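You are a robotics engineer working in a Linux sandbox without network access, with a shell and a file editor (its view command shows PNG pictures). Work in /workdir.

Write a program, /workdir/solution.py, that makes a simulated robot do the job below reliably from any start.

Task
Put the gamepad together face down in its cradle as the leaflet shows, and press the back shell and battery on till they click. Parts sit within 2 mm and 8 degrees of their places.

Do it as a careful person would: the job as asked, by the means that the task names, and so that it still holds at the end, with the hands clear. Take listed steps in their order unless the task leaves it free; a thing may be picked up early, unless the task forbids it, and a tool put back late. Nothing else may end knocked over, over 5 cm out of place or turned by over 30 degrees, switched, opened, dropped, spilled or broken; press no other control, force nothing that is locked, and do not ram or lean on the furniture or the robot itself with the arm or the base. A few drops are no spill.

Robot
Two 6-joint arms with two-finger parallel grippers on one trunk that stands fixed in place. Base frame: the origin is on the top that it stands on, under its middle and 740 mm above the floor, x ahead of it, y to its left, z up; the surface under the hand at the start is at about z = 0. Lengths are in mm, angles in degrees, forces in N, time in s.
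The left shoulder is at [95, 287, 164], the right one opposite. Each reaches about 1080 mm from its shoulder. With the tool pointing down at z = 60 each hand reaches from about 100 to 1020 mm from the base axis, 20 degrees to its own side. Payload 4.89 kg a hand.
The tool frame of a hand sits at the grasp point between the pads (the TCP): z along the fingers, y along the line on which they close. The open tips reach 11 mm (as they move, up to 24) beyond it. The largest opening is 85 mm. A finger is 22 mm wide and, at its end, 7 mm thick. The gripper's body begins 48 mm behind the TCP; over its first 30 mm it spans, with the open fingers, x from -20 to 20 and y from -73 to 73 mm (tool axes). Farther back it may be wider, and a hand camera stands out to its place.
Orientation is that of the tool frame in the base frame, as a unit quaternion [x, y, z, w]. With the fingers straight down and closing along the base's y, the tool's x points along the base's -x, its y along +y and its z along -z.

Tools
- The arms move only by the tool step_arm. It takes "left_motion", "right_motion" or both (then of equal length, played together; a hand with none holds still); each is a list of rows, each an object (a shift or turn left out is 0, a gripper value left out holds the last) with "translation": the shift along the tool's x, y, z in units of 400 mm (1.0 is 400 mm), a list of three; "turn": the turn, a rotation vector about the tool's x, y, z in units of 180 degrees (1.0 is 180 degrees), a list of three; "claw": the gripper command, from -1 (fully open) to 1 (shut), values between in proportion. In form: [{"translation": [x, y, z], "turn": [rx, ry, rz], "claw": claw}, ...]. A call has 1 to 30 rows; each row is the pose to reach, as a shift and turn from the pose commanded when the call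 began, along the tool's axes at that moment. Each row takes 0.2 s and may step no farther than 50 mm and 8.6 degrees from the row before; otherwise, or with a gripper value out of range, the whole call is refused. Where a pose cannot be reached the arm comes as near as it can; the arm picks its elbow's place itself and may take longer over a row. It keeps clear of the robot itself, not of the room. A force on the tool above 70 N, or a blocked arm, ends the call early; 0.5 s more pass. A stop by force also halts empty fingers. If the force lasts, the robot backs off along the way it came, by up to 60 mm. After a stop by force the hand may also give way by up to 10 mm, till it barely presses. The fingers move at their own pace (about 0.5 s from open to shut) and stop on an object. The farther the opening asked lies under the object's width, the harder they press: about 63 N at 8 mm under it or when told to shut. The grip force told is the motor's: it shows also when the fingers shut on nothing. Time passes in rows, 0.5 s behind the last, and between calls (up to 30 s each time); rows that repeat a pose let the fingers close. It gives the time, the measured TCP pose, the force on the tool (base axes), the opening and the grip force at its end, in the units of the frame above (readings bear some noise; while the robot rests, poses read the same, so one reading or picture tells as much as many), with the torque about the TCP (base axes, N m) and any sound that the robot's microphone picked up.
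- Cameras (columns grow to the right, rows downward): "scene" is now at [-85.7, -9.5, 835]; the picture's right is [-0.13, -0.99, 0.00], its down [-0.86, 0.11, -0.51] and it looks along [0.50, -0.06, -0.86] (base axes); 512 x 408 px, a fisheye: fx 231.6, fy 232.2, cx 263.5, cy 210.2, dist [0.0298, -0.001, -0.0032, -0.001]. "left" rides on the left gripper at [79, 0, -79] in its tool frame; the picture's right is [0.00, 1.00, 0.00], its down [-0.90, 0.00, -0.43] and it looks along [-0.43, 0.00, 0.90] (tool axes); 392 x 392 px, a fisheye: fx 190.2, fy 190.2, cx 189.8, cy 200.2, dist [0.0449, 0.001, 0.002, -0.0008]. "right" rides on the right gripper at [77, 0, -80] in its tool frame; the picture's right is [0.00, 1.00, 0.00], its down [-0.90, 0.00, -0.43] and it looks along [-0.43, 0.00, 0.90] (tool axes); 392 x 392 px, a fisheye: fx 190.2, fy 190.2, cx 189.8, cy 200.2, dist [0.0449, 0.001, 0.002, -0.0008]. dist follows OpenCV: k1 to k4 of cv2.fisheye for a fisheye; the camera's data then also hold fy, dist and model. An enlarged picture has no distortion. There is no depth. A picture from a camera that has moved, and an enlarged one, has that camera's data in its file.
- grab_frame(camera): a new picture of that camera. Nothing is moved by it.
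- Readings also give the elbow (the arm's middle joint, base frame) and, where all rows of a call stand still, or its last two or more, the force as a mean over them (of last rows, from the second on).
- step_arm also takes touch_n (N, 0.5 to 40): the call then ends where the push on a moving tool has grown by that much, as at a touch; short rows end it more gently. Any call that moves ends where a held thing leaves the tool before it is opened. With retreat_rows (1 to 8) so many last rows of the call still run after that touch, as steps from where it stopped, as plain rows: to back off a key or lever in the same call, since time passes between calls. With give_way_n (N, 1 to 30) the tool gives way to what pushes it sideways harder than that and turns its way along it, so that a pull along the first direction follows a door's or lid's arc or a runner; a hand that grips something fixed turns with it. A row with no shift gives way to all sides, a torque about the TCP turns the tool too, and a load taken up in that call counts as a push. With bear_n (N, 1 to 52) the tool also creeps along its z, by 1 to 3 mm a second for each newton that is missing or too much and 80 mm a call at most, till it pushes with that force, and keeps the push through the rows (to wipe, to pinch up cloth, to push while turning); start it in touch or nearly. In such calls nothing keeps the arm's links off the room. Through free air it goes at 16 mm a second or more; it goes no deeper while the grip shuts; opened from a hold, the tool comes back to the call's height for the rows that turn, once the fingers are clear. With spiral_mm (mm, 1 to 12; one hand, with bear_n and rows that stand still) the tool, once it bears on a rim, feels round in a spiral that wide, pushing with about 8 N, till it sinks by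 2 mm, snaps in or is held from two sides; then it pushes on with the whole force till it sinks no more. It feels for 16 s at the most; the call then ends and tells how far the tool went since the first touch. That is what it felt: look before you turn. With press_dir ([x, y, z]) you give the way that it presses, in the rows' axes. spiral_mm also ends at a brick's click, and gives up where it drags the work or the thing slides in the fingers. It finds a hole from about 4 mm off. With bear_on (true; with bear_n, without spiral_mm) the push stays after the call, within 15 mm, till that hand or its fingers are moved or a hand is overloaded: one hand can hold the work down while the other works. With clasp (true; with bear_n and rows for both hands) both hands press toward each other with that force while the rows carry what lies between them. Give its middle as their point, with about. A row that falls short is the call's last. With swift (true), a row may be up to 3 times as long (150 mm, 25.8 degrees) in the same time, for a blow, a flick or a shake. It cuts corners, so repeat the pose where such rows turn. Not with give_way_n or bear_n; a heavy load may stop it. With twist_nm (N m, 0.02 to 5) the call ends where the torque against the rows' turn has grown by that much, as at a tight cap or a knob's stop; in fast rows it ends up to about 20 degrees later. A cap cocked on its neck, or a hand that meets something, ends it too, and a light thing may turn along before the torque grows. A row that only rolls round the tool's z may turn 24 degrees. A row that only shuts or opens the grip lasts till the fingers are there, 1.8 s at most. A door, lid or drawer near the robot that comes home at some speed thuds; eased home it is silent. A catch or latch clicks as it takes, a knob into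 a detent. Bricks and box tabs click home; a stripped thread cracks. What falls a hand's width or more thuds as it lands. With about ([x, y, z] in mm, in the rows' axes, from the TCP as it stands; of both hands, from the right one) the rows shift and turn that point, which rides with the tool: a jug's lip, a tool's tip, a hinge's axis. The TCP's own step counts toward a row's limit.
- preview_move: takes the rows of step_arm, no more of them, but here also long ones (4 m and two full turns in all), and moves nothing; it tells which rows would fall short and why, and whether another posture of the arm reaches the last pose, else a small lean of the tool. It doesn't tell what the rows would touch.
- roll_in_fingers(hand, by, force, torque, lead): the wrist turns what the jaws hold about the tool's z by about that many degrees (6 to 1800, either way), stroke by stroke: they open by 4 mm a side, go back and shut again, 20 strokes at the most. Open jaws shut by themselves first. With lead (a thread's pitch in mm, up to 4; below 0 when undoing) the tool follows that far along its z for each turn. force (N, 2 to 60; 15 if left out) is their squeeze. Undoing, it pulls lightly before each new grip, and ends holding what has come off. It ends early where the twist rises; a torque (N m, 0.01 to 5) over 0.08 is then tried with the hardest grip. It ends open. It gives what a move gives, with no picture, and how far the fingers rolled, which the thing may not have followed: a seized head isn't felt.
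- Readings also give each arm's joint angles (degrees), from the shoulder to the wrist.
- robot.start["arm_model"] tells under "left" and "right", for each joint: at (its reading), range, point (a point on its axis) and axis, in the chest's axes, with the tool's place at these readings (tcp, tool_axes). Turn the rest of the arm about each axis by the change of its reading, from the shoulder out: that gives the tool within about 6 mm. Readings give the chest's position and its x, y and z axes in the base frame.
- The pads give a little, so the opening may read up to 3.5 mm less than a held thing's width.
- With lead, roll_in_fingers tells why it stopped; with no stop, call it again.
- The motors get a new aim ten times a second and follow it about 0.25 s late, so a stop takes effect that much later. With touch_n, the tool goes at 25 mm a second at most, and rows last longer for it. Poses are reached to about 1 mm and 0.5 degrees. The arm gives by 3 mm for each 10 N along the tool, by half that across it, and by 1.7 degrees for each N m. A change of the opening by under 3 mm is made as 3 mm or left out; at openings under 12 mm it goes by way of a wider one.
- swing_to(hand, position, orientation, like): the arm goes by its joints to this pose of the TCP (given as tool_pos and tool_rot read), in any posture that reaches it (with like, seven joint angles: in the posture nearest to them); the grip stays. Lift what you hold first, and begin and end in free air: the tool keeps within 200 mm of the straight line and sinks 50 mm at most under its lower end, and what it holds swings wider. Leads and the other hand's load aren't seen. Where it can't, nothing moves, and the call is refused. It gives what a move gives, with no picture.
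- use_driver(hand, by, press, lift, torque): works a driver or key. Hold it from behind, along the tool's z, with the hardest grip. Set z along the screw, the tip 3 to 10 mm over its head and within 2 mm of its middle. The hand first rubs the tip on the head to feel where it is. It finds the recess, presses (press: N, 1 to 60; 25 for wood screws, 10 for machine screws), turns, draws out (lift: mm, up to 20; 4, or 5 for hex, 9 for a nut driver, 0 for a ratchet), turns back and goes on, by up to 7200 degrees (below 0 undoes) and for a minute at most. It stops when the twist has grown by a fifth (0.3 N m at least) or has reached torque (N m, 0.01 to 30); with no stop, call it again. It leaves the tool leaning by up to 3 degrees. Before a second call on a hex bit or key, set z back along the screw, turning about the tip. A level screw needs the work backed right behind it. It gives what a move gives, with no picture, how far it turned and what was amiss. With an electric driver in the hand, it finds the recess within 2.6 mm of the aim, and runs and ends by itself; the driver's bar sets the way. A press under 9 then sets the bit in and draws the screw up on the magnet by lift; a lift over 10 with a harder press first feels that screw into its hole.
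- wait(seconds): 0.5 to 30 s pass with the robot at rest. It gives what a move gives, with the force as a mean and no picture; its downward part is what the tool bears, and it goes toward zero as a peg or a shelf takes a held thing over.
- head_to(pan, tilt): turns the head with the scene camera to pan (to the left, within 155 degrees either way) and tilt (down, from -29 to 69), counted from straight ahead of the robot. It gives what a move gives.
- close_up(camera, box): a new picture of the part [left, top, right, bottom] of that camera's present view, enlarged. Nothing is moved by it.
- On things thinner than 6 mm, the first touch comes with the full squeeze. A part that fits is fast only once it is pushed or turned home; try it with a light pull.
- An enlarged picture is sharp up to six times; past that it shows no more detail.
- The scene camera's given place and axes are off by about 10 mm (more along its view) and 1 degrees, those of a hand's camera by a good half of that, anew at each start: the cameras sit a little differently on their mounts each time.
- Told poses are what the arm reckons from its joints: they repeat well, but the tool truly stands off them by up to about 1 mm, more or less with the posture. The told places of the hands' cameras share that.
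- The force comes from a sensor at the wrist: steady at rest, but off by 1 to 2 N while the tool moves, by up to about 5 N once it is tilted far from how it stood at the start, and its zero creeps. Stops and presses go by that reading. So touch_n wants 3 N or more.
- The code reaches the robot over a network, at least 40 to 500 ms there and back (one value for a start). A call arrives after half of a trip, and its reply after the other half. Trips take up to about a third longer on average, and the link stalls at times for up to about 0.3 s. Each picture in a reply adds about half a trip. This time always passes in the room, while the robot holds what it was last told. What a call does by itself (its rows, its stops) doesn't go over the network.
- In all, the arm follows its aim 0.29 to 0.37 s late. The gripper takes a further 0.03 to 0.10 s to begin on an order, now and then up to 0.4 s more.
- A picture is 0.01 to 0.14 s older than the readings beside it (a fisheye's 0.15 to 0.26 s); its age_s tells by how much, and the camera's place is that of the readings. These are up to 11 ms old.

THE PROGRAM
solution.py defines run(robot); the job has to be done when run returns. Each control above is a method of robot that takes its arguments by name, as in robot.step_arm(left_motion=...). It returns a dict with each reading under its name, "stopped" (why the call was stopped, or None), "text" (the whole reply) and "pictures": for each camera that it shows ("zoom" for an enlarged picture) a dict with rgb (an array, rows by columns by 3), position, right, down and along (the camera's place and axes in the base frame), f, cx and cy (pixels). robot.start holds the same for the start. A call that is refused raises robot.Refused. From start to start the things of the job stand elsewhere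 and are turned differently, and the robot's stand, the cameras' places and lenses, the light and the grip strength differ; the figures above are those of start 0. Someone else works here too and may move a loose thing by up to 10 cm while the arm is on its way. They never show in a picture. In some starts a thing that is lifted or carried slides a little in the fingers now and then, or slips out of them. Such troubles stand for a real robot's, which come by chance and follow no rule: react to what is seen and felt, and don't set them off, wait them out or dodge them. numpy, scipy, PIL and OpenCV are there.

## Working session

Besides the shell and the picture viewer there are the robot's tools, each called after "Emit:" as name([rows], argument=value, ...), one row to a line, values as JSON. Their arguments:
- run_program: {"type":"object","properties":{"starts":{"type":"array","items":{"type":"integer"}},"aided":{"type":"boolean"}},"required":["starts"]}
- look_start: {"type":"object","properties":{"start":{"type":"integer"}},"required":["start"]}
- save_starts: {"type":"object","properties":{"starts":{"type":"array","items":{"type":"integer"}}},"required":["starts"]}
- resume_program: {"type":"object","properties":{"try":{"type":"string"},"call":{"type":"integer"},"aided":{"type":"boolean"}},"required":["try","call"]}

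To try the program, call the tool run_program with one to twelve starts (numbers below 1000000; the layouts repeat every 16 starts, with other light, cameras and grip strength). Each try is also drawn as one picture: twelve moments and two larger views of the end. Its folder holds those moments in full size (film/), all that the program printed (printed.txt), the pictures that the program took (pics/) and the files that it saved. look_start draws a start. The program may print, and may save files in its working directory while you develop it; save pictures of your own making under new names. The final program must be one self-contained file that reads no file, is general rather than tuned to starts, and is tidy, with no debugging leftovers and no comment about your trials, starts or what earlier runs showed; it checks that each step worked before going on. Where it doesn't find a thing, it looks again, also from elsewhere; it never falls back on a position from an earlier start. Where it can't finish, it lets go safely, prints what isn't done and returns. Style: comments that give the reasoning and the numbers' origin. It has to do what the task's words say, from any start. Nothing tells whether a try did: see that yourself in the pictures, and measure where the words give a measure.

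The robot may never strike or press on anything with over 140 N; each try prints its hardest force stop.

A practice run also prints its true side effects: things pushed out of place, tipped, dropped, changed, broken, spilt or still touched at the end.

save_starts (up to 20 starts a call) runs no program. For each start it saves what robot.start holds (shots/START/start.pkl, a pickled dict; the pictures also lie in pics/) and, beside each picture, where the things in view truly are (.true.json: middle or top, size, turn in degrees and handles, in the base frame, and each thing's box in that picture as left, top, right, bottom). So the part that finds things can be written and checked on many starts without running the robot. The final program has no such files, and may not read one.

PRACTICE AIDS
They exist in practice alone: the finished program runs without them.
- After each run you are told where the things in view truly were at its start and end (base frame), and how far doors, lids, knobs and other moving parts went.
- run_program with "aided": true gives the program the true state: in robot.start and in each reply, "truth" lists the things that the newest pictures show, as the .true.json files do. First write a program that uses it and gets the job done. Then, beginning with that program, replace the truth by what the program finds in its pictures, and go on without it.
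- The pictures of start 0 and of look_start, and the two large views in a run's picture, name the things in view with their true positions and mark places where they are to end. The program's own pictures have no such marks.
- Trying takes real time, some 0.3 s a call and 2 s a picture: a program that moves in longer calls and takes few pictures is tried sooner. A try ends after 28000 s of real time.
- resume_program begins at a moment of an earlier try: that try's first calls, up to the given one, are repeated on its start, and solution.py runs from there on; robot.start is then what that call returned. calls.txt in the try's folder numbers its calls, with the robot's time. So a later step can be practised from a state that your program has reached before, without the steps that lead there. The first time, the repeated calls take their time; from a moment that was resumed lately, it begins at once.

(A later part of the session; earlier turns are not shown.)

View /workdir/runs/050_start17/film.png

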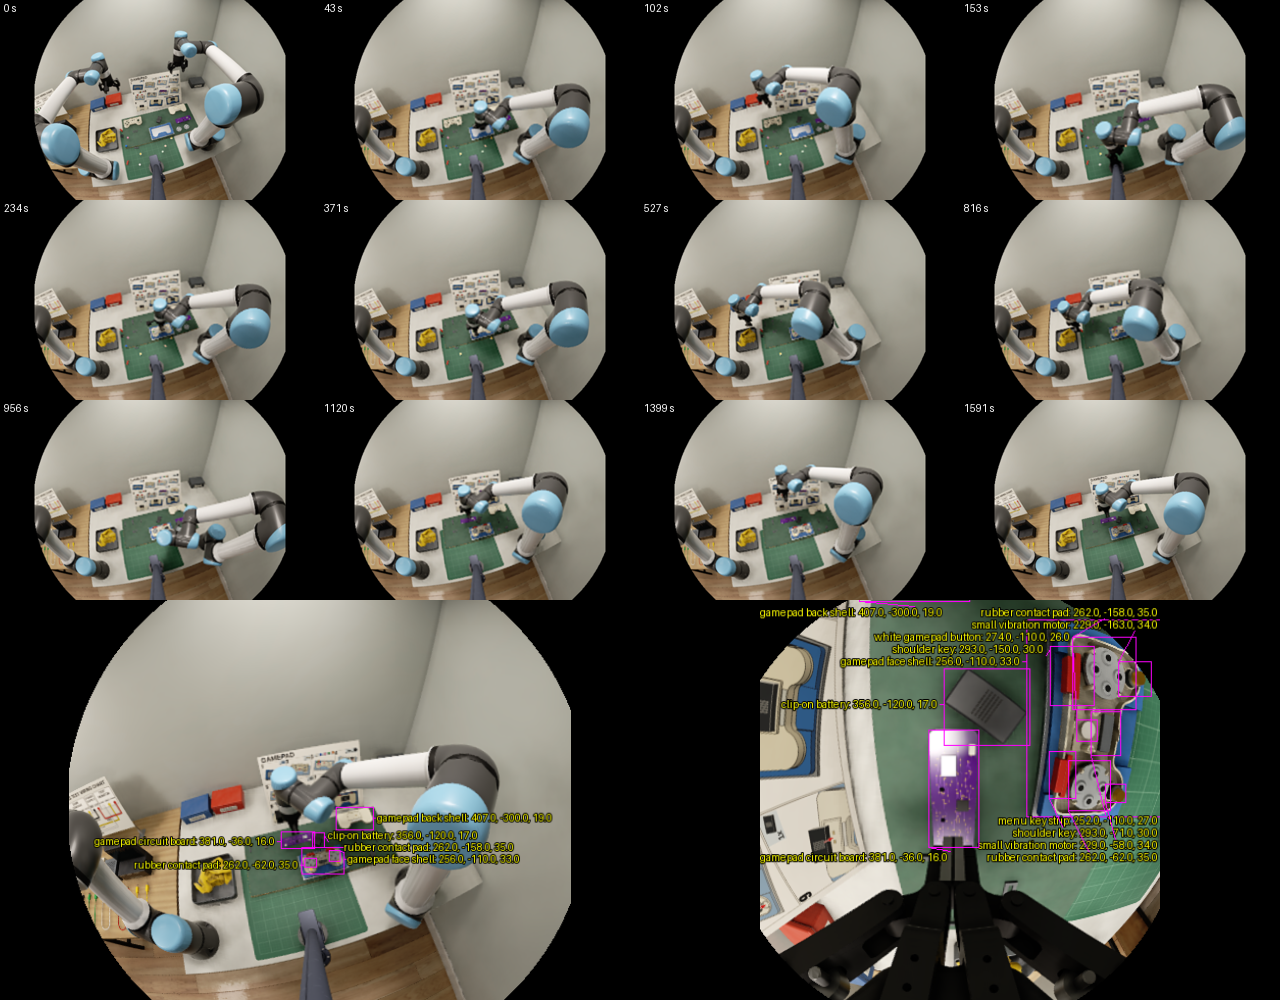

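```bash
cd /workdir && wc -l src/* && cat build.sh && cat src/b_parts.py
```

```text
   227 src/a_geometry.py
    27 src/aa_debug.py
   204 src/b_parts.py
   430 src/c_vision.py
   424 src/d_arm.py
   331 src/e_bench.py
   170 src/f_grasp.py
   520 src/g_work.py
    42 src/z_run.py
  2375 total
#!/bin/bash
# build.sh [test file]: src parts + test run() -> solution.py ; without argument uses src/z_run.py
cd /workdir; export LC_ALL=C
if [ -n "$1" ]; then cat src/[a-y]*_*.py "$@" > solution.py; else cat src/[a-z]*_*.py > solution.py; fi
python3 -m py_compile solution.py


def tip_depth(opening):
    """How far the finger tips reach beyond the TCP: they swing on links 57 mm long."""
    return np.sqrt(57.15 ** 2 - (opening / 2 - 5.3) ** 2) - 32.3


def finger_boxes(opening):
    """Boxes (low and high corner in tool axes) round the two pads, their backings, links and knuckles."""
    tip, half = tip_depth(opening), opening / 2
    boxes = []
    for low, high in (((-11, half, tip - 38), (11, half + 7.5, tip)),
                      ((-7.5, half + 7.5, tip - 38), (7.5, half + 14.5, tip - 6)),
                      ((-19, min(half + 2, 12), -60), (19, half + 35, tip - 36)),
                      ((-20, 0, -90), (20, 64.5 + opening / 10, -46))):
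        boxes += [(np.array(low), np.array(high)),
                  (np.array([low[0], -high[1], low[2]]), np.array([high[0], -low[1], high[2]]))]
    return boxes


# The gripper's body, the box on its back and the camera's housing.
BODY_BOXES = [(np.array(low), np.array(high)) for low, high in (
    ((-42, -45, -200), (42, 45, -76)), ((-64, -24, -128), (-40, 24, -76)), ((68, -20, -118), (107, 20, -76)))]


ROUND_OF_FOUR = np.array([(12.5, 0), (-12.5, 0), (0, 12.5), (0, -12.5)])    # the coloured buttons, and a pad's domes


def shell_outline(grow=0.0):
    """Both shells' outline: x runs toward the shoulder keys, y to the left as it lies in the cradle."""
    return mirrored(np.vstack([arc(25, 62, 14 + grow, 0, 90), arc(-3, 62, 14 + grow, 90, 110),
                               arc(-15, 52, 24 + grow, 78, 248), arc(-26.9, 20.6, 9.9 - grow, 68, 0)]))


def face_shell():
    holes = [circle(6 + dx, 48 + dy, 6) for dx, dy in ROUND_OF_FOUR]
    home = [circle(18, 0, 6), rectangle(-5.6, -0.4, 3.7, 14.3), rectangle(-5.6, -0.4, -14.3, -3.7)]
    plus = [cross(6, -48, 24.6, 8.6)]
    wall = np.vstack([[[39, 54.5]], shell_outline(), [[39, -54.5], [37, -54.5]], shell_outline(-2)[::-1], [[37, 54.5]]])
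    prisms = [(shell_outline(), 0, 2.5, holes + home + plus), (wall, 2.5, 10.2), (rectangle(37, 39, -25, 25), 2.5, 10.2),
              (circle(6, 48, 21), 2.5, 5.4, holes), (rectangle(-12, 28, -19, 19), 2.5, 5.4, home),
              (circle(6, -48, 17), 2.5, 5.4, plus),
              (rectangle(35.2, 36.7, -5, 5), 2.5, 14), (rectangle(-14.7, -13.2, -5, 5), 2.5, 14)]
    for s in (1, -1):
        prisms += [(circle(-26.3, 52.8 * s, 9.2), 2.5, 8, [circle(-26.3, 52.8 * s, 8)]),
                   (circle(18, 15 * s, 3.5), 5, 15), (circle(18, 15 * s, 1.7), 15, 20),
                   (rectangle(29, 30.6, 40 * s - 10, 40 * s + 10), 2.5, 8),
                   (rectangle(7, 17, 73 * s - 0.75, 73 * s + 0.75), 2.5, 14)]
        prisms += [(circle(6 + dx, 48 * s + dy, 1.6), 2.5, 14.5) for dx in (14.2, -14.2) for dy in (14.2, -14.2)]
    return Solid(prisms, 1.5, 0.4)


def cradle():
    pocket = shell_outline(0.5)
    pocket = pocket[(pocket[:, 1] > 28)]
    cheek = np.vstack([[[39.5, 58], [48, 58]], arc(40, 78, 8, 0, 90), arc(-40, 78, 8, 90, 180), [[-48, 28]], pocket[::-1]])
    return Solid([(rectangle(-51.8, 51.8, -89.8, 89.8), 0, 7.6), (rectangle(-48, 48, -86, 86, 8), 7.6, 13, [shell_outline(-4)]),
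                  (cheek, 13, 19), ((cheek * [1, -1])[::-1], 13, 19)], 1.5, 0.5)


def back_shell():
    return Solid([(shell_outline(), 0, 14), (rectangle(-7, 31, -31, 31, 1.5), 14, 18, [rectangle(-4.5, 28.5, -28.5, 28.5)])],
                 1.5, 0.4)


def circuit_board():
    return Solid([(rectangle(-20, 20, -66, 66, 6), 0, 1.6, [circle(10, 15, 2.25), circle(10, -15, 2.25)]),
                  (rectangle(-2.5, 10.5, -45, -27), 1.6, 4), (rectangle(-13.5, -2.5, -5.5, 5.5), 1.6, 2.8),
                  (rectangle(-17.5, -12.5, 45.5, 54.5), 1.6, 5), (rectangle(-17.5, -12.5, -54.5, -45.5), 1.6, 5)], 1.0, 0.3)


def contact_pad():
    quarter = np.vstack([arc(0, 0, 21, -37, 37), arc(14.2, 14.2, 2.75, -30, -240)])
    outline = np.vstack([quarter @ rot(Z, 90 * k)[:2, :2].T for k in range(4)])
    # Of the four domes, only the black pills on top have clear edges.
    return Solid([(outline, 0, 2.9)] + [(circle(x, y, 2.7), 4.2, 4.7) for x, y in ROUND_OF_FOUR], 0.8, 0.25)


def battery():
    return Solid([(rectangle(-16, 16, -28, 28, 2), 0, 14)], 1.0, 0.4, fillet=2.2)


def button():
    return Solid([(circle(0, 0, 4.7), 0, 0.9), (circle(0, 0, 5.8), 0.9, 8), (circle(0, 0, 7.03), 8, 13)], 0.8)


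def motor():
    return Solid([(circle(0, 0, 6.4), 0, 1), (circle(0, 0, 7.53), 1, 13), (circle(0, 0, 6.02), 13, 18)], 0.8)


def cross_key():
    return Solid([(cross(0, 0, 23.5, 7.3), 0, 8), (circle(0, 0, 14.5), 8, 11.5), (circle(0, 0, 2.5), 12.6, 12.9)], 0.8)


def menu_strip():
    return Solid([(rectangle(-2, 2, 4.1, 13.9), 0, 7.9), (rectangle(-2, 2, -13.9, -4.1), 0, 7.9),
                  (rectangle(-6, 6, -15.95, 15.95), 7.9, 12)], 0.8, fillet=0.5)


def shoulder_key():
    return Solid([(rectangle(-5.75, -0.65, -17.9, 17.9), 0, 9.9), (rectangle(-0.65, 5.75, -14, 14), 0, 9.9)], 0.8, fillet=0.8)


class Pinch:
    """Two opposite faces to grip: the frame's y runs between them, and they span x and z in that frame.

    offsets: how far beside the pads' middle they may be held.
    stub: whether they are so low that the finger tips have to stand on the part beside them.
    """

    def __init__(self, width, x, z, frame=np.eye(4), offsets=(0, -2.5, 2.5, -5, 5, -7.5, 7.5), cost=0.0, stub=False):
        self.width, self.frame, self.offsets, self.cost, self.stub = width, frame, offsets, cost, stub
        self.patch = np.array([[a, 0, b] for a in np.linspace(*x, 9) for b in np.linspace(*z, 9)])


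class Kind:
    """What a part looks like, how it can lie, how it can be gripped and how it goes in.

    colours: ranges of hue, saturation and value (against the table's white).
    spins: in how many turns about its z it is the same; flips: whether it is the same upside down.
    rolls: the turns about its y in which it rests.
    depths: how far the finger tips may reach past the top of the faces that they grip.
    entry: how far over its seat it first meets its hole, pins or walls.
    drop: how far over its seat it may be let go, with those already guiding it.
    squeeze: how far under its width the fingers are told to close.
    top: the point at which it is pressed; proud: how far over its seat it may rest until it has clicked.
    stand: the height of the bars or the post on which it is laid out.
    berth: how much more room the fingers keep while they hold it.
    """

    def __init__(self, name, solid, colours, spins, rolls, pinches, depths, entry, drop, squeeze=3.0, flips=False,
                 top=None, proud=0.0, stand=0.0, berth=0.0):
        self.name, self.solid, self.colours, self.spins, self.rolls = name, solid, colours, spins, rolls
        self.pinches, self.depths, self.entry, self.drop, self.squeeze = pinches, depths, entry, drop, squeeze
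        self.top, self.proud = (0, 0, solid.high[2]) if top is None else top, proud
        self.stand, self.berth, self.small = stand, berth, solid.radius < 25
        self.symmetries = [flat(0, 0, 0, 360 * k / spins) for k in range(spins)]
        if flips:
            self.symmetries.append(pose((0, 0, solid.high[2]), rot(X, 180)))

    def attitudes(self, roll, leaning=False):
        """Rotations in which it may lie with that roll: on a flat top, or leaning on something."""
        yaws = np.arange(0, 360 if roll % 180 else 360 / self.spins, 12 if self.small else 5)
        leans = [rot(bearing(azimuth, 90), 20 if self.small else 9) for azimuth in range(0, 360, 60)]
        return [lean @ rot(Z, yaw) @ rot(Y, roll) for lean in (leans if leaning else [np.eye(3)]) for yaw in yaws]

    def nearest(self, T, like):
        """Of the poses that look the same as T, the one that is turned most like the given one."""
        if self.spins == ROUND:
            return pose(T[:3, 3], turn_onto(like[:3, 2], T[:3, 2]) @ like[:3, :3])
        return max((T @ S for S in self.symmetries), key=lambda U: np.trace(U[:3, :3].T @ like[:3, :3]))

    def upright(self, T):
        """Of the poses that look the same as T, the least tilted; a round part gets a level y."""
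        if self.spins == ROUND:
            return pose(T[:3, 3], rot(Z, heading(T[:3, 2]) if tilt_of(T) > 5 else 0) @ rot(Y, tilt_of(T) * (tilt_of(T) > 5)))
        return min((T @ S for S in self.symmetries[:1] + self.symmetries[self.spins:]), key=tilt_of)


ROUND = 24
ACROSS = flat(0, 0, 0, 90)
PALE, GREEN, BRASS = (0, 360, 0, 0.2, 0.55, 9), (105, 165, 0.1, 1, 0.05, 9), (30, 62, 0.45, 1, 0.12, 9)
GREYS = [(0, 360, 0, 0.11, 0, 0.75), (180, 340, 0, 0.3, 0, 0.85)]    # bluish against the warm white, and never green
BOARD_TOP, CRADLE_FLOOR = 10.0, 8.0
BOARD = Solid([(rectangle(-130, 130, -300, 300), 0, BOARD_TOP)], 10.0, 2.0)
CRADLE = cradle()
BUTTON = button()
BUTTONS = {colour: Kind(colour + ' button', BUTTON, [ranges], ROUND, (0, 80, 180),
                        [Pinch(14, (0, 0), (8, 13)), Pinch(11.6, (0, 0), (0.9, 7.5), cost=3.0)],
                        depths=(3, 4, 5.5, 7), entry=8.0, drop=8.0)
           for colour, ranges in (('green', (112, 136, 0.5, 1, 0.15, 9)), ('white', PALE), ('orange', (12, 35, 0.45, 1, 0.2, 9)),
                                  ('blue', (205, 240, 0.4, 1, 0.12, 9)), ('pink', (300, 355, 0.12, 0.65, 0.2, 9)))}
STRIP = Kind('menu strip', menu_strip(), GREYS, 2, (0, 62, 180),
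             [Pinch(32, (-5.5, 5.5), (8.2, 11.8)), Pinch(12, (-10, 10), (8.2, 11.8), ACROSS, (0,), 2.0),
              Pinch(27.8, (-1.5, 1.5), (0.5, 7.5), cost=3.0)],
             depths=(3, 4, 6, 9), entry=7.9, drop=6.5)
CROSS = Kind('cross key', cross_key(), GREYS, 4, (0, 70, 174),
             [Pinch(29, (0, 0), (8, 11.5), flat(0, 0, 0, turn), (0, -3, 3, -6, 6), abs(turn) / 60) for turn in range(-30, 46, 15)]
             + [Pinch(23.5, (-3.5, 3.5), (0, 7.5), cost=3.0)],
             depths=(3, 4, 6), entry=8.0, drop=6.5)
MOTOR = Kind('motor', motor(), [BRASS, (0, 360, 0, 0.2, 0, 9)], ROUND, (0, 90, 180),
             [Pinch(15, (0, 0), (1, 13))], depths=(3.5, 5, 7, 9), entry=5.5, drop=3.0)
KEY = Kind('shoulder key', shoulder_key(), [(348, 12, 0.35, 1, 0.12, 9)], 1, (0, 90, 270),
           [Pinch(36, (-5.3, -1.1), (0.4, 9.6)), Pinch(11.5, (-10, 10), (0.4, 9.6), ACROSS, (0,), 1.0),
            Pinch(10, (-5, 5), (-10, 10), pose((0, 0, 5), rot(X, 90)), (0,), 3.0),
            Pinch(28, (-0.2, 5.3), (0.4, 9.6), cost=1.0)],
           depths=(3, 4, 6), entry=7.7, drop=4.0, flips=True)
# A squeezed rubber pad jumps when a finger knocks against something, hence its berth.
PAD = Kind('contact pad', contact_pad(), [(0, 360, 0, 0.2, 0.3, 9)], 4, (0,),
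           [Pinch(42, (0, 0), (0, 2.9), flat(0, 0, 0, turn), (0, -3, 3, -6, 6, -8.5, 8.5), abs(turn) / 30) for turn in range(-20, 21, 10)],
           depths=(2.5, 3.3, 4), entry=4.1, drop=7.2, squeeze=3.5, stand=9.0, berth=1.5)
# The tips' round edges ride over a board that lies flat, so it is then taken by its chip or a plug.
CIRCUIT = Kind('circuit board', circuit_board(), [(255, 295, 0.35, 1, 0.15, 9)], 1, (0,),
               [Pinch(40, (-3, 3), (0, 1.6), flat(0, y, 0, 90), (0,), abs(y) / 30) for y in (0, -18, 18)]
               + [Pinch(13, (-9, 9), (1.6, 4), flat(4, -36, 0, 90), (0,), 3.0, stub=True)]
               + [Pinch(5, (-4.5, 4.5), (1.6, 5), flat(-15, y, 0, 90), (0,), 6.0, stub=True) for y in (50, -50)],
               depths=(2.5, 3.5, 4.5), entry=5.0, drop=2.5, top=(6, 0, 1.6), stand=10.0)
FACE = Kind('face shell', face_shell(), [PALE], 1, (0,), [Pinch(56, (-3, 3), (0, 10), flat(11, 0, 0, 90), (0,))],
            depths=(5.5, 7), entry=6.0, drop=1.0, squeeze=5.0, top=(0, 0, 5.4), stand=6.0)
BACK = Kind('back shell', back_shell(), [PALE], 1, (0,), [Pinch(56, (-3, 3), (0, 14), flat(11, 0, 0, 90), (0,))],
            depths=(7, 10), entry=6.0, drop=4.0, squeeze=5.0, top=(12, 0, 14), proud=2.0)
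BATTERY = Kind('battery', battery(), GREYS, 2, (0, 90),
               [Pinch(32, (-5, 5), (1, 13), ACROSS, (0, -7, 7)), Pinch(56, (-5, 5), (1, 13), offsets=(0,), cost=2.0)],
               depths=(5, 7), entry=4.5, drop=2.5, squeeze=5.0, proud=2.0)
```

```bash
cd /workdir && cat src/f_grasp.py
```

```text
# ---------------------------------------------------------------------------
# Choosing a grip that suits both where a part lies and where it is to go
# ---------------------------------------------------------------------------

PICK_GAPE = 7.0      # how much wider than the part the fingers come down on it,
RELEASE_GAPE = 3.5   # and how much wider they open in the shell, where there is little room
STANDOFF = 40.0      # from this far back along the fingers the hand looks once more and goes in
MAX_LEAN = 72.0      # beyond this lean the hand's back would meet the table


def box_skin(low, high, spacing):
    axes = [np.linspace(a, b, int(np.ceil((b - a) / spacing)) + 1) for a, b in zip(low, high)]
    points = np.stack(np.meshgrid(*axes), -1).reshape(-1, 3)
    return points[((points == low) | (points == high)).any(1)]


@functools.lru_cache(maxsize=None)
def hand_skin(narrow, wide):
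    """Points on the hand while its opening goes from narrow to wide: dense on the finger tips."""
    points = [box_skin(low, high, 14) for low, high in BODY_BOXES]
    for opening in (narrow, wide):
        for low, high in finger_boxes(opening):
            points.append(box_skin(low, high, 7 if high[2] > -40 else 12))
            if high[2] > 0:
                points.append(box_skin(np.r_[low[:2], high[2] - 4], high, 2))
    return np.vstack(points)


class Grasp:
    """A way to hold a part: the tool's pose in the part's frame."""

    def __init__(self, T, width, cost=0.0, rough=False):
        self.T, self.width, self.cost, self.rough = T, width, cost, rough


def grasps_of(kind, angles):
    """Grips at each of the part's pinches, with the hand turned by these angles about the line of closing."""
    sides = (0, 180) if kind.spins % 2 else (0,)
    for pinch, angle, side in itertools.product(kind.pinches, angles, sides):
        R = rot(Y, angle) @ rot(Z, side) @ DOWN
        patch, tip = pinch.patch @ R, tip_depth(pinch.width - 1)
        wider = apply(inv(pinch.frame), kind.solid.points)
        wider = wider[np.abs(wider[:, 1]) > pinch.width / 2 + 0.6] @ R
        depths, clearance = ([np.ptp(pinch.patch[:, 2]) + 0.4], -0.7) if pinch.stub else (kind.depths, 0.8)
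        for depth, offset in itertools.product(depths, pinch.offsets):
            origin = np.array([patch[:, 0].mean() + offset, 0, patch[:, 2].min() + depth - tip])
            spots = patch - origin
            held = spots[(np.abs(spots[:, 0]) < 10) & (spots[:, 2] <= tip)]
            in_the_way = (np.abs(wider[:, 0] - origin[0]) < 12) & (wider[:, 2] - origin[2] < tip + clearance)
            if len(held) < 9 or np.ptp(held, axis=0).max() < 1.5 or in_the_way.any():
                continue
            # A deep hold in the pads' middle is the surest.
            cost = pinch.cost + 9 / min(depth, 7) + 0.05 * offset ** 2 + 0.2 * (1 - len(held) / len(patch))
            yield Grasp(pinch.frame @ pose(R @ origin, R), pinch.width, cost)


def rough_grasps(kind, T):
    """Grips on whatever stands out of a part as it lies at T. The squeeze may turn it, so they only serve to move it."""
    middle = apply(T, kind.solid.middle)
    points = apply(T, kind.solid.points) - middle
    tilts = [rot(Y, pitch) for pitch in (0, -20, 20, -40, 40, -55)] + [rot(X, roll) for roll in (-28, -14, 14, 28)]
    for yaw, tilt in itertools.product(range(0, 360, 15), tilts):
        R = tool_rotation(yaw) @ tilt
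        x, y, z = (points @ R).T
        for offset, depth in itertools.product((0, -3, 3, -6, 6), (3.5, 5, 7, 9, 11.5)):
            tip = z[np.abs(x - offset) < 11].min() + depth
            between, shallower = ((np.abs(x - offset) < 11) & (z < tip - less) for less in (0, 1.5))
            width = np.ptp(y[between])
            # A wedge would be squeezed out downward, and contacts at a pad's edge or askew would spin it out.
            sides = [np.c_[x, z][between & (np.abs(y - end) < 0.5) & (np.abs(x - offset) < 8)]
                     for end in (y[between].min(), y[between].max())]
            if width < 3.5 or np.ptp(y[shallower]) < width - 1.2 or not all(map(len, sides)):
                continue
            askew = np.linalg.norm(sides[0][:, None] - sides[1], axis=2).min() / width
            hold = tip - max(side[:, 1].min() for side in sides)
            if askew < 0.5:
                origin = [offset, y[between].min() + width / 2, tip - tip_depth(width - 1)]
                cost = 9 / np.clip(hold, 1, 7) + 6 * askew + 0.05 * max(np.abs(side[:, 0] - offset).min() for side in sides) ** 2
                yield Grasp(inv(T) @ pose(middle + R @ origin, R), round(width), cost, rough=True)


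def leans(poses):
    return np.degrees(np.arccos(np.clip(-poses[:, 2, 2], -1, 1)))


def lifts(ground, tools, width):
    """How far over these poses the tool has to stay for the opening fingers to touch nothing."""
    return np.maximum(0.5 - ground.gaps(tools, hand_skin(width, width + RELEASE_GAPE)), 0)


class Goal:
    """Poses that a part may be put in, the ground there, and how far over them the part may be let go."""

    def __init__(self, poses, terrain, drop, costs=0.0):
        self.poses, self.drop, self.costs = np.array(poses), drop, np.broadcast_to(costs, len(poses))
        self.tight, self.roomy = terrain.widened(0.5), terrain.widened(1.5)

    def options(self, grasp):
        """The tool's poses that put the part there in this grip, with their costs, the cheapest first."""
        tools = self.poses @ grasp.T
        k = np.nonzero(leans(tools) < MAX_LEAN)[0]
        needed = lifts(self.tight, tools[k], grasp.width)
        k, needed = k[needed <= self.drop], needed[needed <= self.drop]
        ample = np.minimum(lifts(self.roomy, tools[k], grasp.width), 8)
        costs = self.costs[k] + 0.07 * leans(tools[k]) + 0.25 * (needed + ample)
        return [(costs[n], tools[k[n]]) for n in np.argsort(costs)]


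class Transfer:
    """A grip with the tool's poses for taking the part and for putting it down, and the room under the fingers at the first."""

    def __init__(self, cost, grasp, take, room, puts):
        self.cost, self.grasp, self.take, self.room, self.puts = cost, grasp, take, room, puts


def transfers(kind, sighting, terrain, goal, present, rough=False):
    """The ways to bring the part to the goal in one grip, the best first."""
    places = np.array([sighting.T @ S for S in kind.symmetries[:1 if rough else None]])
    hard, soft = terrain.widened(1.5), terrain.raised(sighting.clutter).widened(3.0)
    level = tilt_of(sighting.T) < 5 and all(min(tilt_of(T), 180 - tilt_of(T)) < 5 for T in goal.poses)
    found = []
    angles = (0, -8, 8, -16, 16, -26, 26) if level else range(-180, 180, 10)
    for grasp in rough_grasps(kind, sighting.T) if rough else grasps_of(kind, angles):
        tools = places @ grasp.T
        # The line of closing has to be near level for both fingers to clear the ground.
        tools = tools[(leans(tools) < MAX_LEAN) & (np.abs(tools[:, 2, 1]) < 0.6)]
        skin = hand_skin(grasp.width, grasp.width + PICK_GAPE)
        if not len(tools) or leans(goal.poses @ grasp.T).min() >= MAX_LEAN:
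            continue
        rooms = hard.gaps(tools, skin)
        tools, rooms = tools[rooms > -0.3], rooms[rooms > -0.3]
        puts = goal.options(grasp) if len(tools) else []
        for tool, room, gap in zip(tools, rooms, soft.gaps(tools, skin) if puts else ()):
            turn = np.linalg.norm(rotvec(tool[:3, :3] @ present[:3, :3].T))
            # Grips in which the fingers may graze the ground come after all others.
            cost = (grasp.cost + puts[0][0] + 0.04 * leans(tool[None])[0] + np.clip(2 - gap, 0, 5) + turn / 600
                    + 10 * (room < 0.8))
            found.append(Transfer(cost, grasp, tool, room, [T for _, T in puts]))
    return sorted(found, key=lambda transfer: transfer.cost)


def rolled(*angles):
    """The attitudes of a part that is turned about its y by these angles, either way."""
    return [rot(Y, sign * angle) for angle in angles for sign in ((1, -1) if angle else (1,))]


def roomier(kind, sighting, terrain):
    """The least shift and turn about its middle that gives the fingers room to take the part from above; else None."""
    T, solid = sighting.T, kind.solid
    middle, width, closing = apply(T, solid.middle), kind.pinches[0].width, (T @ kind.pinches[0].frame)[:3, 1]
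    grip = pose(np.r_[middle[:2], apply(T, solid.corners)[:, 2].max() - 6 + tip_depth(width)], tool_rotation(heading(closing) - 90))
    fingers = hand_skin(width, width + PICK_GAPE)
    fingers, core = fingers[fingers[:, 2] > -75], solid.middle + 0.85 * (solid.corners - solid.middle)
    moves = sorted((np.r_[shift, 0, 0, turn] for shift in grid_of(28, 4) for turn in range(-90, 91, 15)),
                   key=lambda move: np.linalg.norm(move[:3]) + abs(move[5]) / 5)
    terrain = terrain.raised(sighting.clutter)
    for margin in (7.0, 4.0):
        ground = terrain.widened(margin)
        for move in moves:
            if np.linalg.norm(move[:3]) >= 4 and ground.gaps(nudged(grip, middle, move)[None], fingers)[0] > 0:
                if terrain.gaps(np.array(dragged(T, middle, move)), core).min() > -1:
                    return move
    return None


def dragged(T, pivot, move):
    """The poses of a drag: the shift comes first, to make room for the turn."""
    return [nudged(T, pivot, np.r_[move[:3] * min(1, 2.5 * k), move[3:] * k]) for k in np.linspace(0, 1, 19)[1:]]
```

```bash
cd /workdir && cat src/g_work.py | head -290
```

```text
# ---------------------------------------------------------------------------
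# Taking parts and putting them in
# ---------------------------------------------------------------------------

CLEAR_Z = 58.0       # 7 mm over the back shell on the gamepad, and over the tub and the pole's foot
CARRY_Z = 100.0      # TCP height at which any held part is above that
# Shifts at which a part is tried in its hole, with a new look before each round. The tightest holes leave 0.3 mm a side.
SEARCHES = [[(0, 0), (0.6, 0), (-0.6, 0), (0, 0.6), (0, -0.6)],
            [(0, 0), (0.6, 0.6), (-0.6, -0.6), (-0.6, 0.6), (0.6, -0.6)], circle(0, 0, 1.3)[::4]]


class Held:
    """A part between the fingers, with its pose in the tool's frame."""

    def __init__(self, kind, T, width):
        self.kind, self.T, self.width = kind, T, width


class Fitter:
    def __init__(self, rig):
        self.rig, self.arm = rig, rig.right
        self.bench = Bench(rig)
        self.held = None
        self.start_afresh()

    def start_afresh(self, last_seen=None):
        """Forgets what has been tried on the last part."""
        self.last_seen, self.left_at, self.shunned, self.misses, self.drags = last_seen, None, [], 0, 0

    def ground(self, kind, point):
        """What the fingers have to stay above round this point, while they hold a part of this kind."""
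        return Terrain(point, self.bench.things()).widened(0, kind.berth)

    # Taking

    def choose(self, kind, sighting, goal, rough=False):
        """The best transfer that the arm can do, the route to its start and the pose at its end; else None."""
        arm, refused = self.arm, []
        terrain = Terrain(sighting.T[:3, 3], self.bench.things())
        keep('choose', self, kind, sighting, goal.poses, arm.pose, arm.joints)
        for transfer in transfers(kind, sighting, terrain, goal, arm.pose, rough):
            if any(turn_between(transfer.take, T) < 14 and distance(transfer.take, T) < 25 for T in refused + self.shunned):
                continue
            put = next((T for T in transfer.puts[:12] if arm.can_stand(T)), None)
            if put is None:
                continue
            take = transfer.take
            route = arm.can_stand(take) and arm.plan(take @ pose(-STANDOFF * Z), [take, shifted(take, 40 * Z)],
                                                     transfer.grasp.width + PICK_GAPE, HOVER_Z)
            if route:
                note('chose', rough, 'cost %.1f w %d lean %.0f/%.0f yaw %.0f/%.0f refused %d' % (transfer.cost, transfer.grasp.width, leans(take[None])[0], leans(put[None])[0], yaw_and_lean(take[:3, :3])[0], yaw_and_lean(put[:3, :3])[0], len(refused)), apply(inv(take) @ sighting.T, kind.solid.middle).round(1))
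                return transfer, route, put
            refused.append(take)
            if len(refused) > 60:
                break
        return None

    def look_again(self, kind, sighting):
        """The part's pose as the hand sees it just before it goes in.

        The arm's own error changes with its posture, and someone may have moved the part meanwhile.
        """
        T, bench = sighting.T, self.bench
        pictures, others = [self.arm.zoom(apply(T, kind.solid.corners), 10)], bench.kit()
        ways = doubt(1.5, 2.0)
        # One picture does not tell a part's height, but the ground under it does.
        if bench.hovering(kind, T) is not None:
            if tilt_of(T) < 1:
                ways = doubt(3.0, (0, 0, 4.0 * (kind is not CROSS)))
            ways[2] = 0
        rough = search_pose(pictures, kind.solid, [T], grid_of(5, 0.7), 1.0, others, kind.colours)[0]
        fit = max((judged(pictures, kind, refit(pictures, kind.solid, start, ways, others)) for start in (rough.T, T)),
                  key=lambda fit: fit.score)
        note('again', (fit.T[:3, 3] - sighting.T[:3, 3]).round(2), 'turn %.1f tilt %.1f support %.2f share %.2f in %.2f' % (turn_between(fit.T, T), tilt_of(fit.T), fit.support, fit.share, fit.inside))
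        keep('again', bench, pictures, kind, sighting.T, fit.T)
        # Glare may wash the colour out of a single picture.
        if fit.share < (0.33 if fit.inside > 0.25 else 0.55):
            raise Failed('the %s is no longer where it was seen' % kind.name)
        return fit.T

    def take(self, kind, sighting, transfer, route):
        arm, width = self.arm, transfer.grasp.width
        # A grip that fails is not tried again at this place.
        self.shunned.append(transfer.take)
        self.misses += 1
        arm.go(route, width + PICK_GAPE)
        arm.anchor()
        T = self.look_again(kind, sighting)
        take = T @ inv(sighting.T) @ transfer.take
        above = take @ pose(Z * (apply(inv(take) @ T, kind.solid.corners)[:, 2].min() - tip_depth(width) - 3))
        if kind is PAD and transfer.room < 0.8:
            # A pad that lies flat offers so little that the tips have to graze the ground: each miss takes them deeper.
            take = shifted(take, -Z * 0.5 * min(self.misses - 1, 2))
        rows = straight(arm.aim, above, 4) + straight(above, take, 1.5)
        stopped = arm.play(rows + rows[-1:] * 2, touch_n=TOUCH_N + 1)
        off = (inv(take) @ arm.pose)[:3, 3]
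        note('down', off.round(2), '%.2f' % turn_between(take, arm.pose), arm.force, stopped)
        if off[2] < -1.2:
            raise Failed('the fingers met something beside the %s' % kind.name)
        # In a rough grip the part turns narrower as it is squeezed, so the fingers follow it.
        for further in (0, 3, 6, 9) if transfer.grasp.rough else (0,):
            arm.play([arm.aim] * 2, max(width - kind.squeeze - further, 0))
            if arm.read('grip_force') > 8:
                break
        # The fingers bring the part to their middle.
        seen = inv(arm.pose) @ T
        self.held = Held(kind, shifted(seen, Y * (inv(transfer.grasp.T) - seen)[1, 3]), width)
        note('closed', arm.opening, arm.read('grip_force'), arm.force)
        self.check_hold()
        self.shunned.pop()
        self.misses = 0
        clear = shifted(arm.aim, 12 * Z)
        arm.follow(straight(arm.aim, clear, 4) + straight(clear, shifted(clear, 28 * Z), 14))
        self.check_hold()

    def holding(self):
        # Fingers that have reached their opening with nothing between them read 0.1 to 0.3 N.
        return self.arm.read('grip_force') > 1.2 and 2 < self.arm.opening < self.held.width + 2

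    def check_hold(self):
        if not self.holding():
            note('hold', self.arm.opening, self.arm.read('grip_force'))
            raise Failed('the %s is not held as meant' % self.held.kind.name)

    def carry(self, end):
        """Carries the part low, so that it does not fall far if it slips."""
        held = self.held
        points = np.vstack([apply(held.T, held.kind.solid.corners), hand_skin(held.width, held.width)])
        hanging = max(-(points @ T[2, :3]).min() for T in (self.arm.pose, end))
        self.arm.travel(end, height=min(CLEAR_Z + hanging, CARRY_Z))
        self.check_hold()
        self.arm.anchor()

    # Putting in

    def see_held(self, pictures, height_known=False):
        """Measures how the part sits in the fingers, and gives its pose.

        One camera hardly tells a shift along the fingers from one toward itself, so the first is
        taken to be as at the grip, unless the picture shows that the part has slid.
        """
        held, tool = self.held, self.arm.pose
        expected = tool @ held.T
        fit = refit(pictures, held.kind.solid, expected, doubt((1.0, 0.5, 0.2), (1.0, 2.0, 1.0), tool[:3, :3]))
        middle = held.kind.solid.middle
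        if not height_known and (fit.support < 0.25 or np.linalg.norm(apply(fit.T, middle) - apply(expected, middle)) > 1.0):
            guesses = [tool @ nudged(held.T, apply(held.T, middle), np.r_[0, 0, 0, 0, pitch, 0]) for pitch in range(-24, 25, 6)]
            slides = np.array([[x, 0, z] for x in (-2, 0, 2) for z in range(-2, 9)]) @ tool[:3, :3].T
            ways = doubt((1.0, 0.5, 3.0), (1.0, 6.0, 1.0), tool[:3, :3])
            starts = [expected] + [rough.T for rough in search_pose(pictures, held.kind.solid, guesses, slides, 1.0)[:2]]
            fit = max((refit(pictures, held.kind.solid, T, ways) for T in starts), key=lambda fit: fit.support)
        note('held', (tool[:3, :3].T @ (apply(fit.T, middle) - apply(expected, middle))).round(2), (tool[:3, :3].T @ rotvec(fit.T[:3, :3] @ expected[:3, :3].T)).round(1), 'support %.2f share %.2f' % (fit.support, fit.share))
        if fit.support < 0.15:
            raise Failed('the %s does not show between the fingers' % held.kind.name)
        held.T = inv(tool) @ fit.T
        return fit.T

    def see_arms(self):
        """Measures how the held cross key is turned: on the table its arms lay in the shadow of its disc."""
        arm, solid = self.arm, CROSS.solid
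        picture = arm.zoom(apply(arm.pose @ self.held.T, solid.corners), 6)
        keep('arms', self, picture, arm.pose)
        T, scores = self.see_held([picture]), {}
        for turn in np.arange(-45, 45, 1.5):
            turned = T @ flat(0, 0, 0, turn)
            edges = Edges(picture, solid, turned, keep=solid.points[:, 2] < 7.5)
            if len(edges) >= 3:
                edges.match(turned, 0.5)
                scores[turn] = edges.weights @ (np.exp(-(edges.misses(turned) / 0.35) ** 2) - 0.3)
        turn = max(scores, key=scores.get, default=0.0)
        note('arms', turn, [(float(t), round(float(scores[t]), 1)) for t in sorted(scores, key=scores.get)[::-1][:8]])
        self.held.T = self.held.T @ flat(0, 0, 0, turn)

    def see_gamepad(self, pictures, hiding=()):
        """Measures where the gamepad is for the arm in its present posture.

        The cradle stands fast and always shows, so it tells the arm's error here. The shell that
        lies on top then only adds its play in the cradle, which is half a millimetre.
        """
        bench, hiding = self.bench, list(hiding)
        cradle = refit(pictures, CRADLE, bench.cradle, doubt(0.7, 0.25), bench.gamepad() + hiding)
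        if cradle.support < 0.15:
            raise Failed('the cradle does not show')
        bench.shell, fit = cradle.T @ bench.nest, cradle
        for solid, T in [(solid, T) for solid, T in bench.gamepad() if solid in (FACE.solid, BACK.solid)][-1:]:
            others = [thing for thing in bench.gamepad() if thing[0] is not solid] + hiding + [(CRADLE, cradle.T)]
            fit = fit_pose(pictures, solid, T, doubt((0.4, 0.4, 0.2), (0.05, 0.05, 0.3)), (1.0, 0.7, 0.5, 0.4), others, likely=True)
            if fit.support > 0.3:
                bench.shell = fit.T @ inv(T) @ bench.shell
                nest = inv(cradle.T) @ bench.shell
                bench.nest = flat(*np.clip(nest[:2, 3], -0.8, 0.8), bench.nest[2, 3], heading(nest[:3, 0]))
        note('gamepad', (cradle.T[:3, 3] - bench.cradle[:3, 3]).round(2), (inv(cradle.T) @ bench.shell)[:3, 3].round(2), '%.2f' % heading(bench.nest[:3, 0]), 'support %.2f %.2f' % (cradle.support, fit.support))

    def see_both(self, seat, height_known=False):
        """Pictures of the held part over its seat; gives the tool's pose that seats it."""
        arm, kind = self.arm, self.held.kind
        corners = np.vstack([apply(T, kind.solid.corners) for T in (arm.pose @ self.held.T, self.bench.shell @ seat)])
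        pictures = [arm.zoom(apply(self.bench.shell, FACE.solid.corners), 12), arm.zoom(corners, 8)]
        keep('both', self, pictures, seat, arm.pose)
        part = self.see_held(pictures[1:], height_known)
        self.see_gamepad(pictures, [(kind.solid, part)])
        return kind.nearest(self.bench.shell @ seat, part) @ inv(self.held.T)

    def lower(self, seated, start, end, touch=TOUCH_N):
        """Goes to start (mm over the seat) and feels its way down to end. Gives the height that it reached."""
        arm, solid = self.arm, self.held.kind.solid
        begin, foot = shifted(seated, Z * start), apply(self.held.T, solid.middle * [1, 1, 0])
        if arm.aim[2, 3] > begin[2, 3] + 3:
            arm.play(straight(arm.aim, shifted(begin, Z * (arm.aim[2, 3] - begin[2, 3]))))
        # The lean may lift the part's rim by 0.6 mm.
        arm.poise(begin, foot, min(2.0, 35 / solid.radius))
        note('begin', (apply(arm.pose, foot) - apply(begin, foot)).round(2), rotvec(arm.pose[:3, :3] @ begin[:3, :3].T).round(2), arm.force)
        rest = arm.force
        finish = shifted(arm.aim, Z * (seated[2, 3] + end - arm.aim[2, 3]))
        stopped = arm.play(straight(arm.aim, finish, 0.8) + [finish] * 2, touch_n=touch)
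        note('lower to %.1f:' % end, (apply(arm.pose, foot) - apply(seated, foot)).round(2), (arm.force - rest).round(1), stopped and stopped[:60])
        self.check_hold()
        return arm.pose[2, 3] - seated[2, 3]

    def feel_in(self, seated, sides):
        """Lowers the part toward its seat; where it meets a rim, it lifts and tries at each of these shifts.

        Gives how far over its seat the part is when its hole guides it; else None.
        """
        arm, kind = self.arm, self.held.kind
        lift = self.release_height(seated)
        guided = max(lift + 1.0, min(kind.drop, kind.entry - 2))
        start, touch = max(kind.entry, lift) + 2.5, TOUCH_N
        for side in sides:
            # Where the fingers have room, the part is put right down on its seat.
            height = self.lower(shifted(seated, self.bench.shell[:3, :2] @ side), start, lift if lift > 0.3 else -1.0, touch)
            if height <= guided:
                return height - lift
            # A little more force lets the slope at a hole's mouth take the part in.
            start, touch = height + 2, TOUCH_N + 2
            arm.move(shifted(arm.aim, 2 * Z))
        return None

    def release_height(self, seated):
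        """How far over its seat the part has to be let go for the fingers to have room."""
        terrain = self.ground(self.held.kind, seated[:3, 3])
        for margin in (0.5, 0.0):
            lift = lifts(terrain.widened(margin), seated[None], self.held.width)[0]
            if lift < self.held.kind.drop + 1 - 2 * margin:
                return lift
        raise Failed('the %s has shifted too far in the fingers' % self.held.kind.name)

    def put_in(self, seat, put):
        arm, kind = self.arm, self.held.kind
        hover = max(24.0, kind.entry + 20) + (0 if kind.small else 10)
        self.carry(shifted(kind.nearest(self.bench.shell @ seat, put @ self.held.T) @ inv(self.held.T), hover * Z))
        taken = self.held.T
        seated = self.see_both(seat)
        if turn_between(taken, self.held.T) > 14:
            raise Failed('the %s has slid too far in the fingers' % kind.name)
        for sides in SEARCHES:
            spare = self.feel_in(seated, sides)
            if spare is not None:
                if spare < -0.6:
                    arm.move(shifted(arm.aim, -spare * Z))
                self.let_go(RELEASE_GAPE, 30 * Z)
                return
            arm.move(shifted(seated, hover * Z), step=8)
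            arm.anchor()
            seated = self.see_both(seat, True)
        raise Failed('the %s does not go in' % kind.name)

    def let_go(self, gape, away):
        arm = self.arm
        arm.play([arm.aim] * 2, self.held.width + gape)
        self.left_at = arm.pose @ self.held.T
        self.last_seen = apply(self.left_at, self.held.kind.solid.middle)
        self.held = None
        clear = shifted(arm.aim, away * 0.4)
        arm.follow(straight(arm.aim, clear, 4) + straight(clear, shifted(arm.aim, away), 10))

    # Checking and pressing home

    def see_in_seat(self, kind, seat):
        """Looks at the part that was just put in; gives its pose in the seat's frame, or None if it does not show there."""
        arm, bench, solid = self.arm, self.bench, kind.solid
        corners = apply(bench.shell @ seat, solid.corners)
        pictures = [arm.zoom(apply(bench.shell, FACE.solid.corners), 12), arm.zoom(corners, 12)]
        keep('seat', self, pictures, kind, seat)
        if kind not in (FACE, BACK):
            self.see_gamepad(pictures, [(solid, bench.shell @ seat)])
        return self.off_seat(pictures[1:], kind, seat)
```

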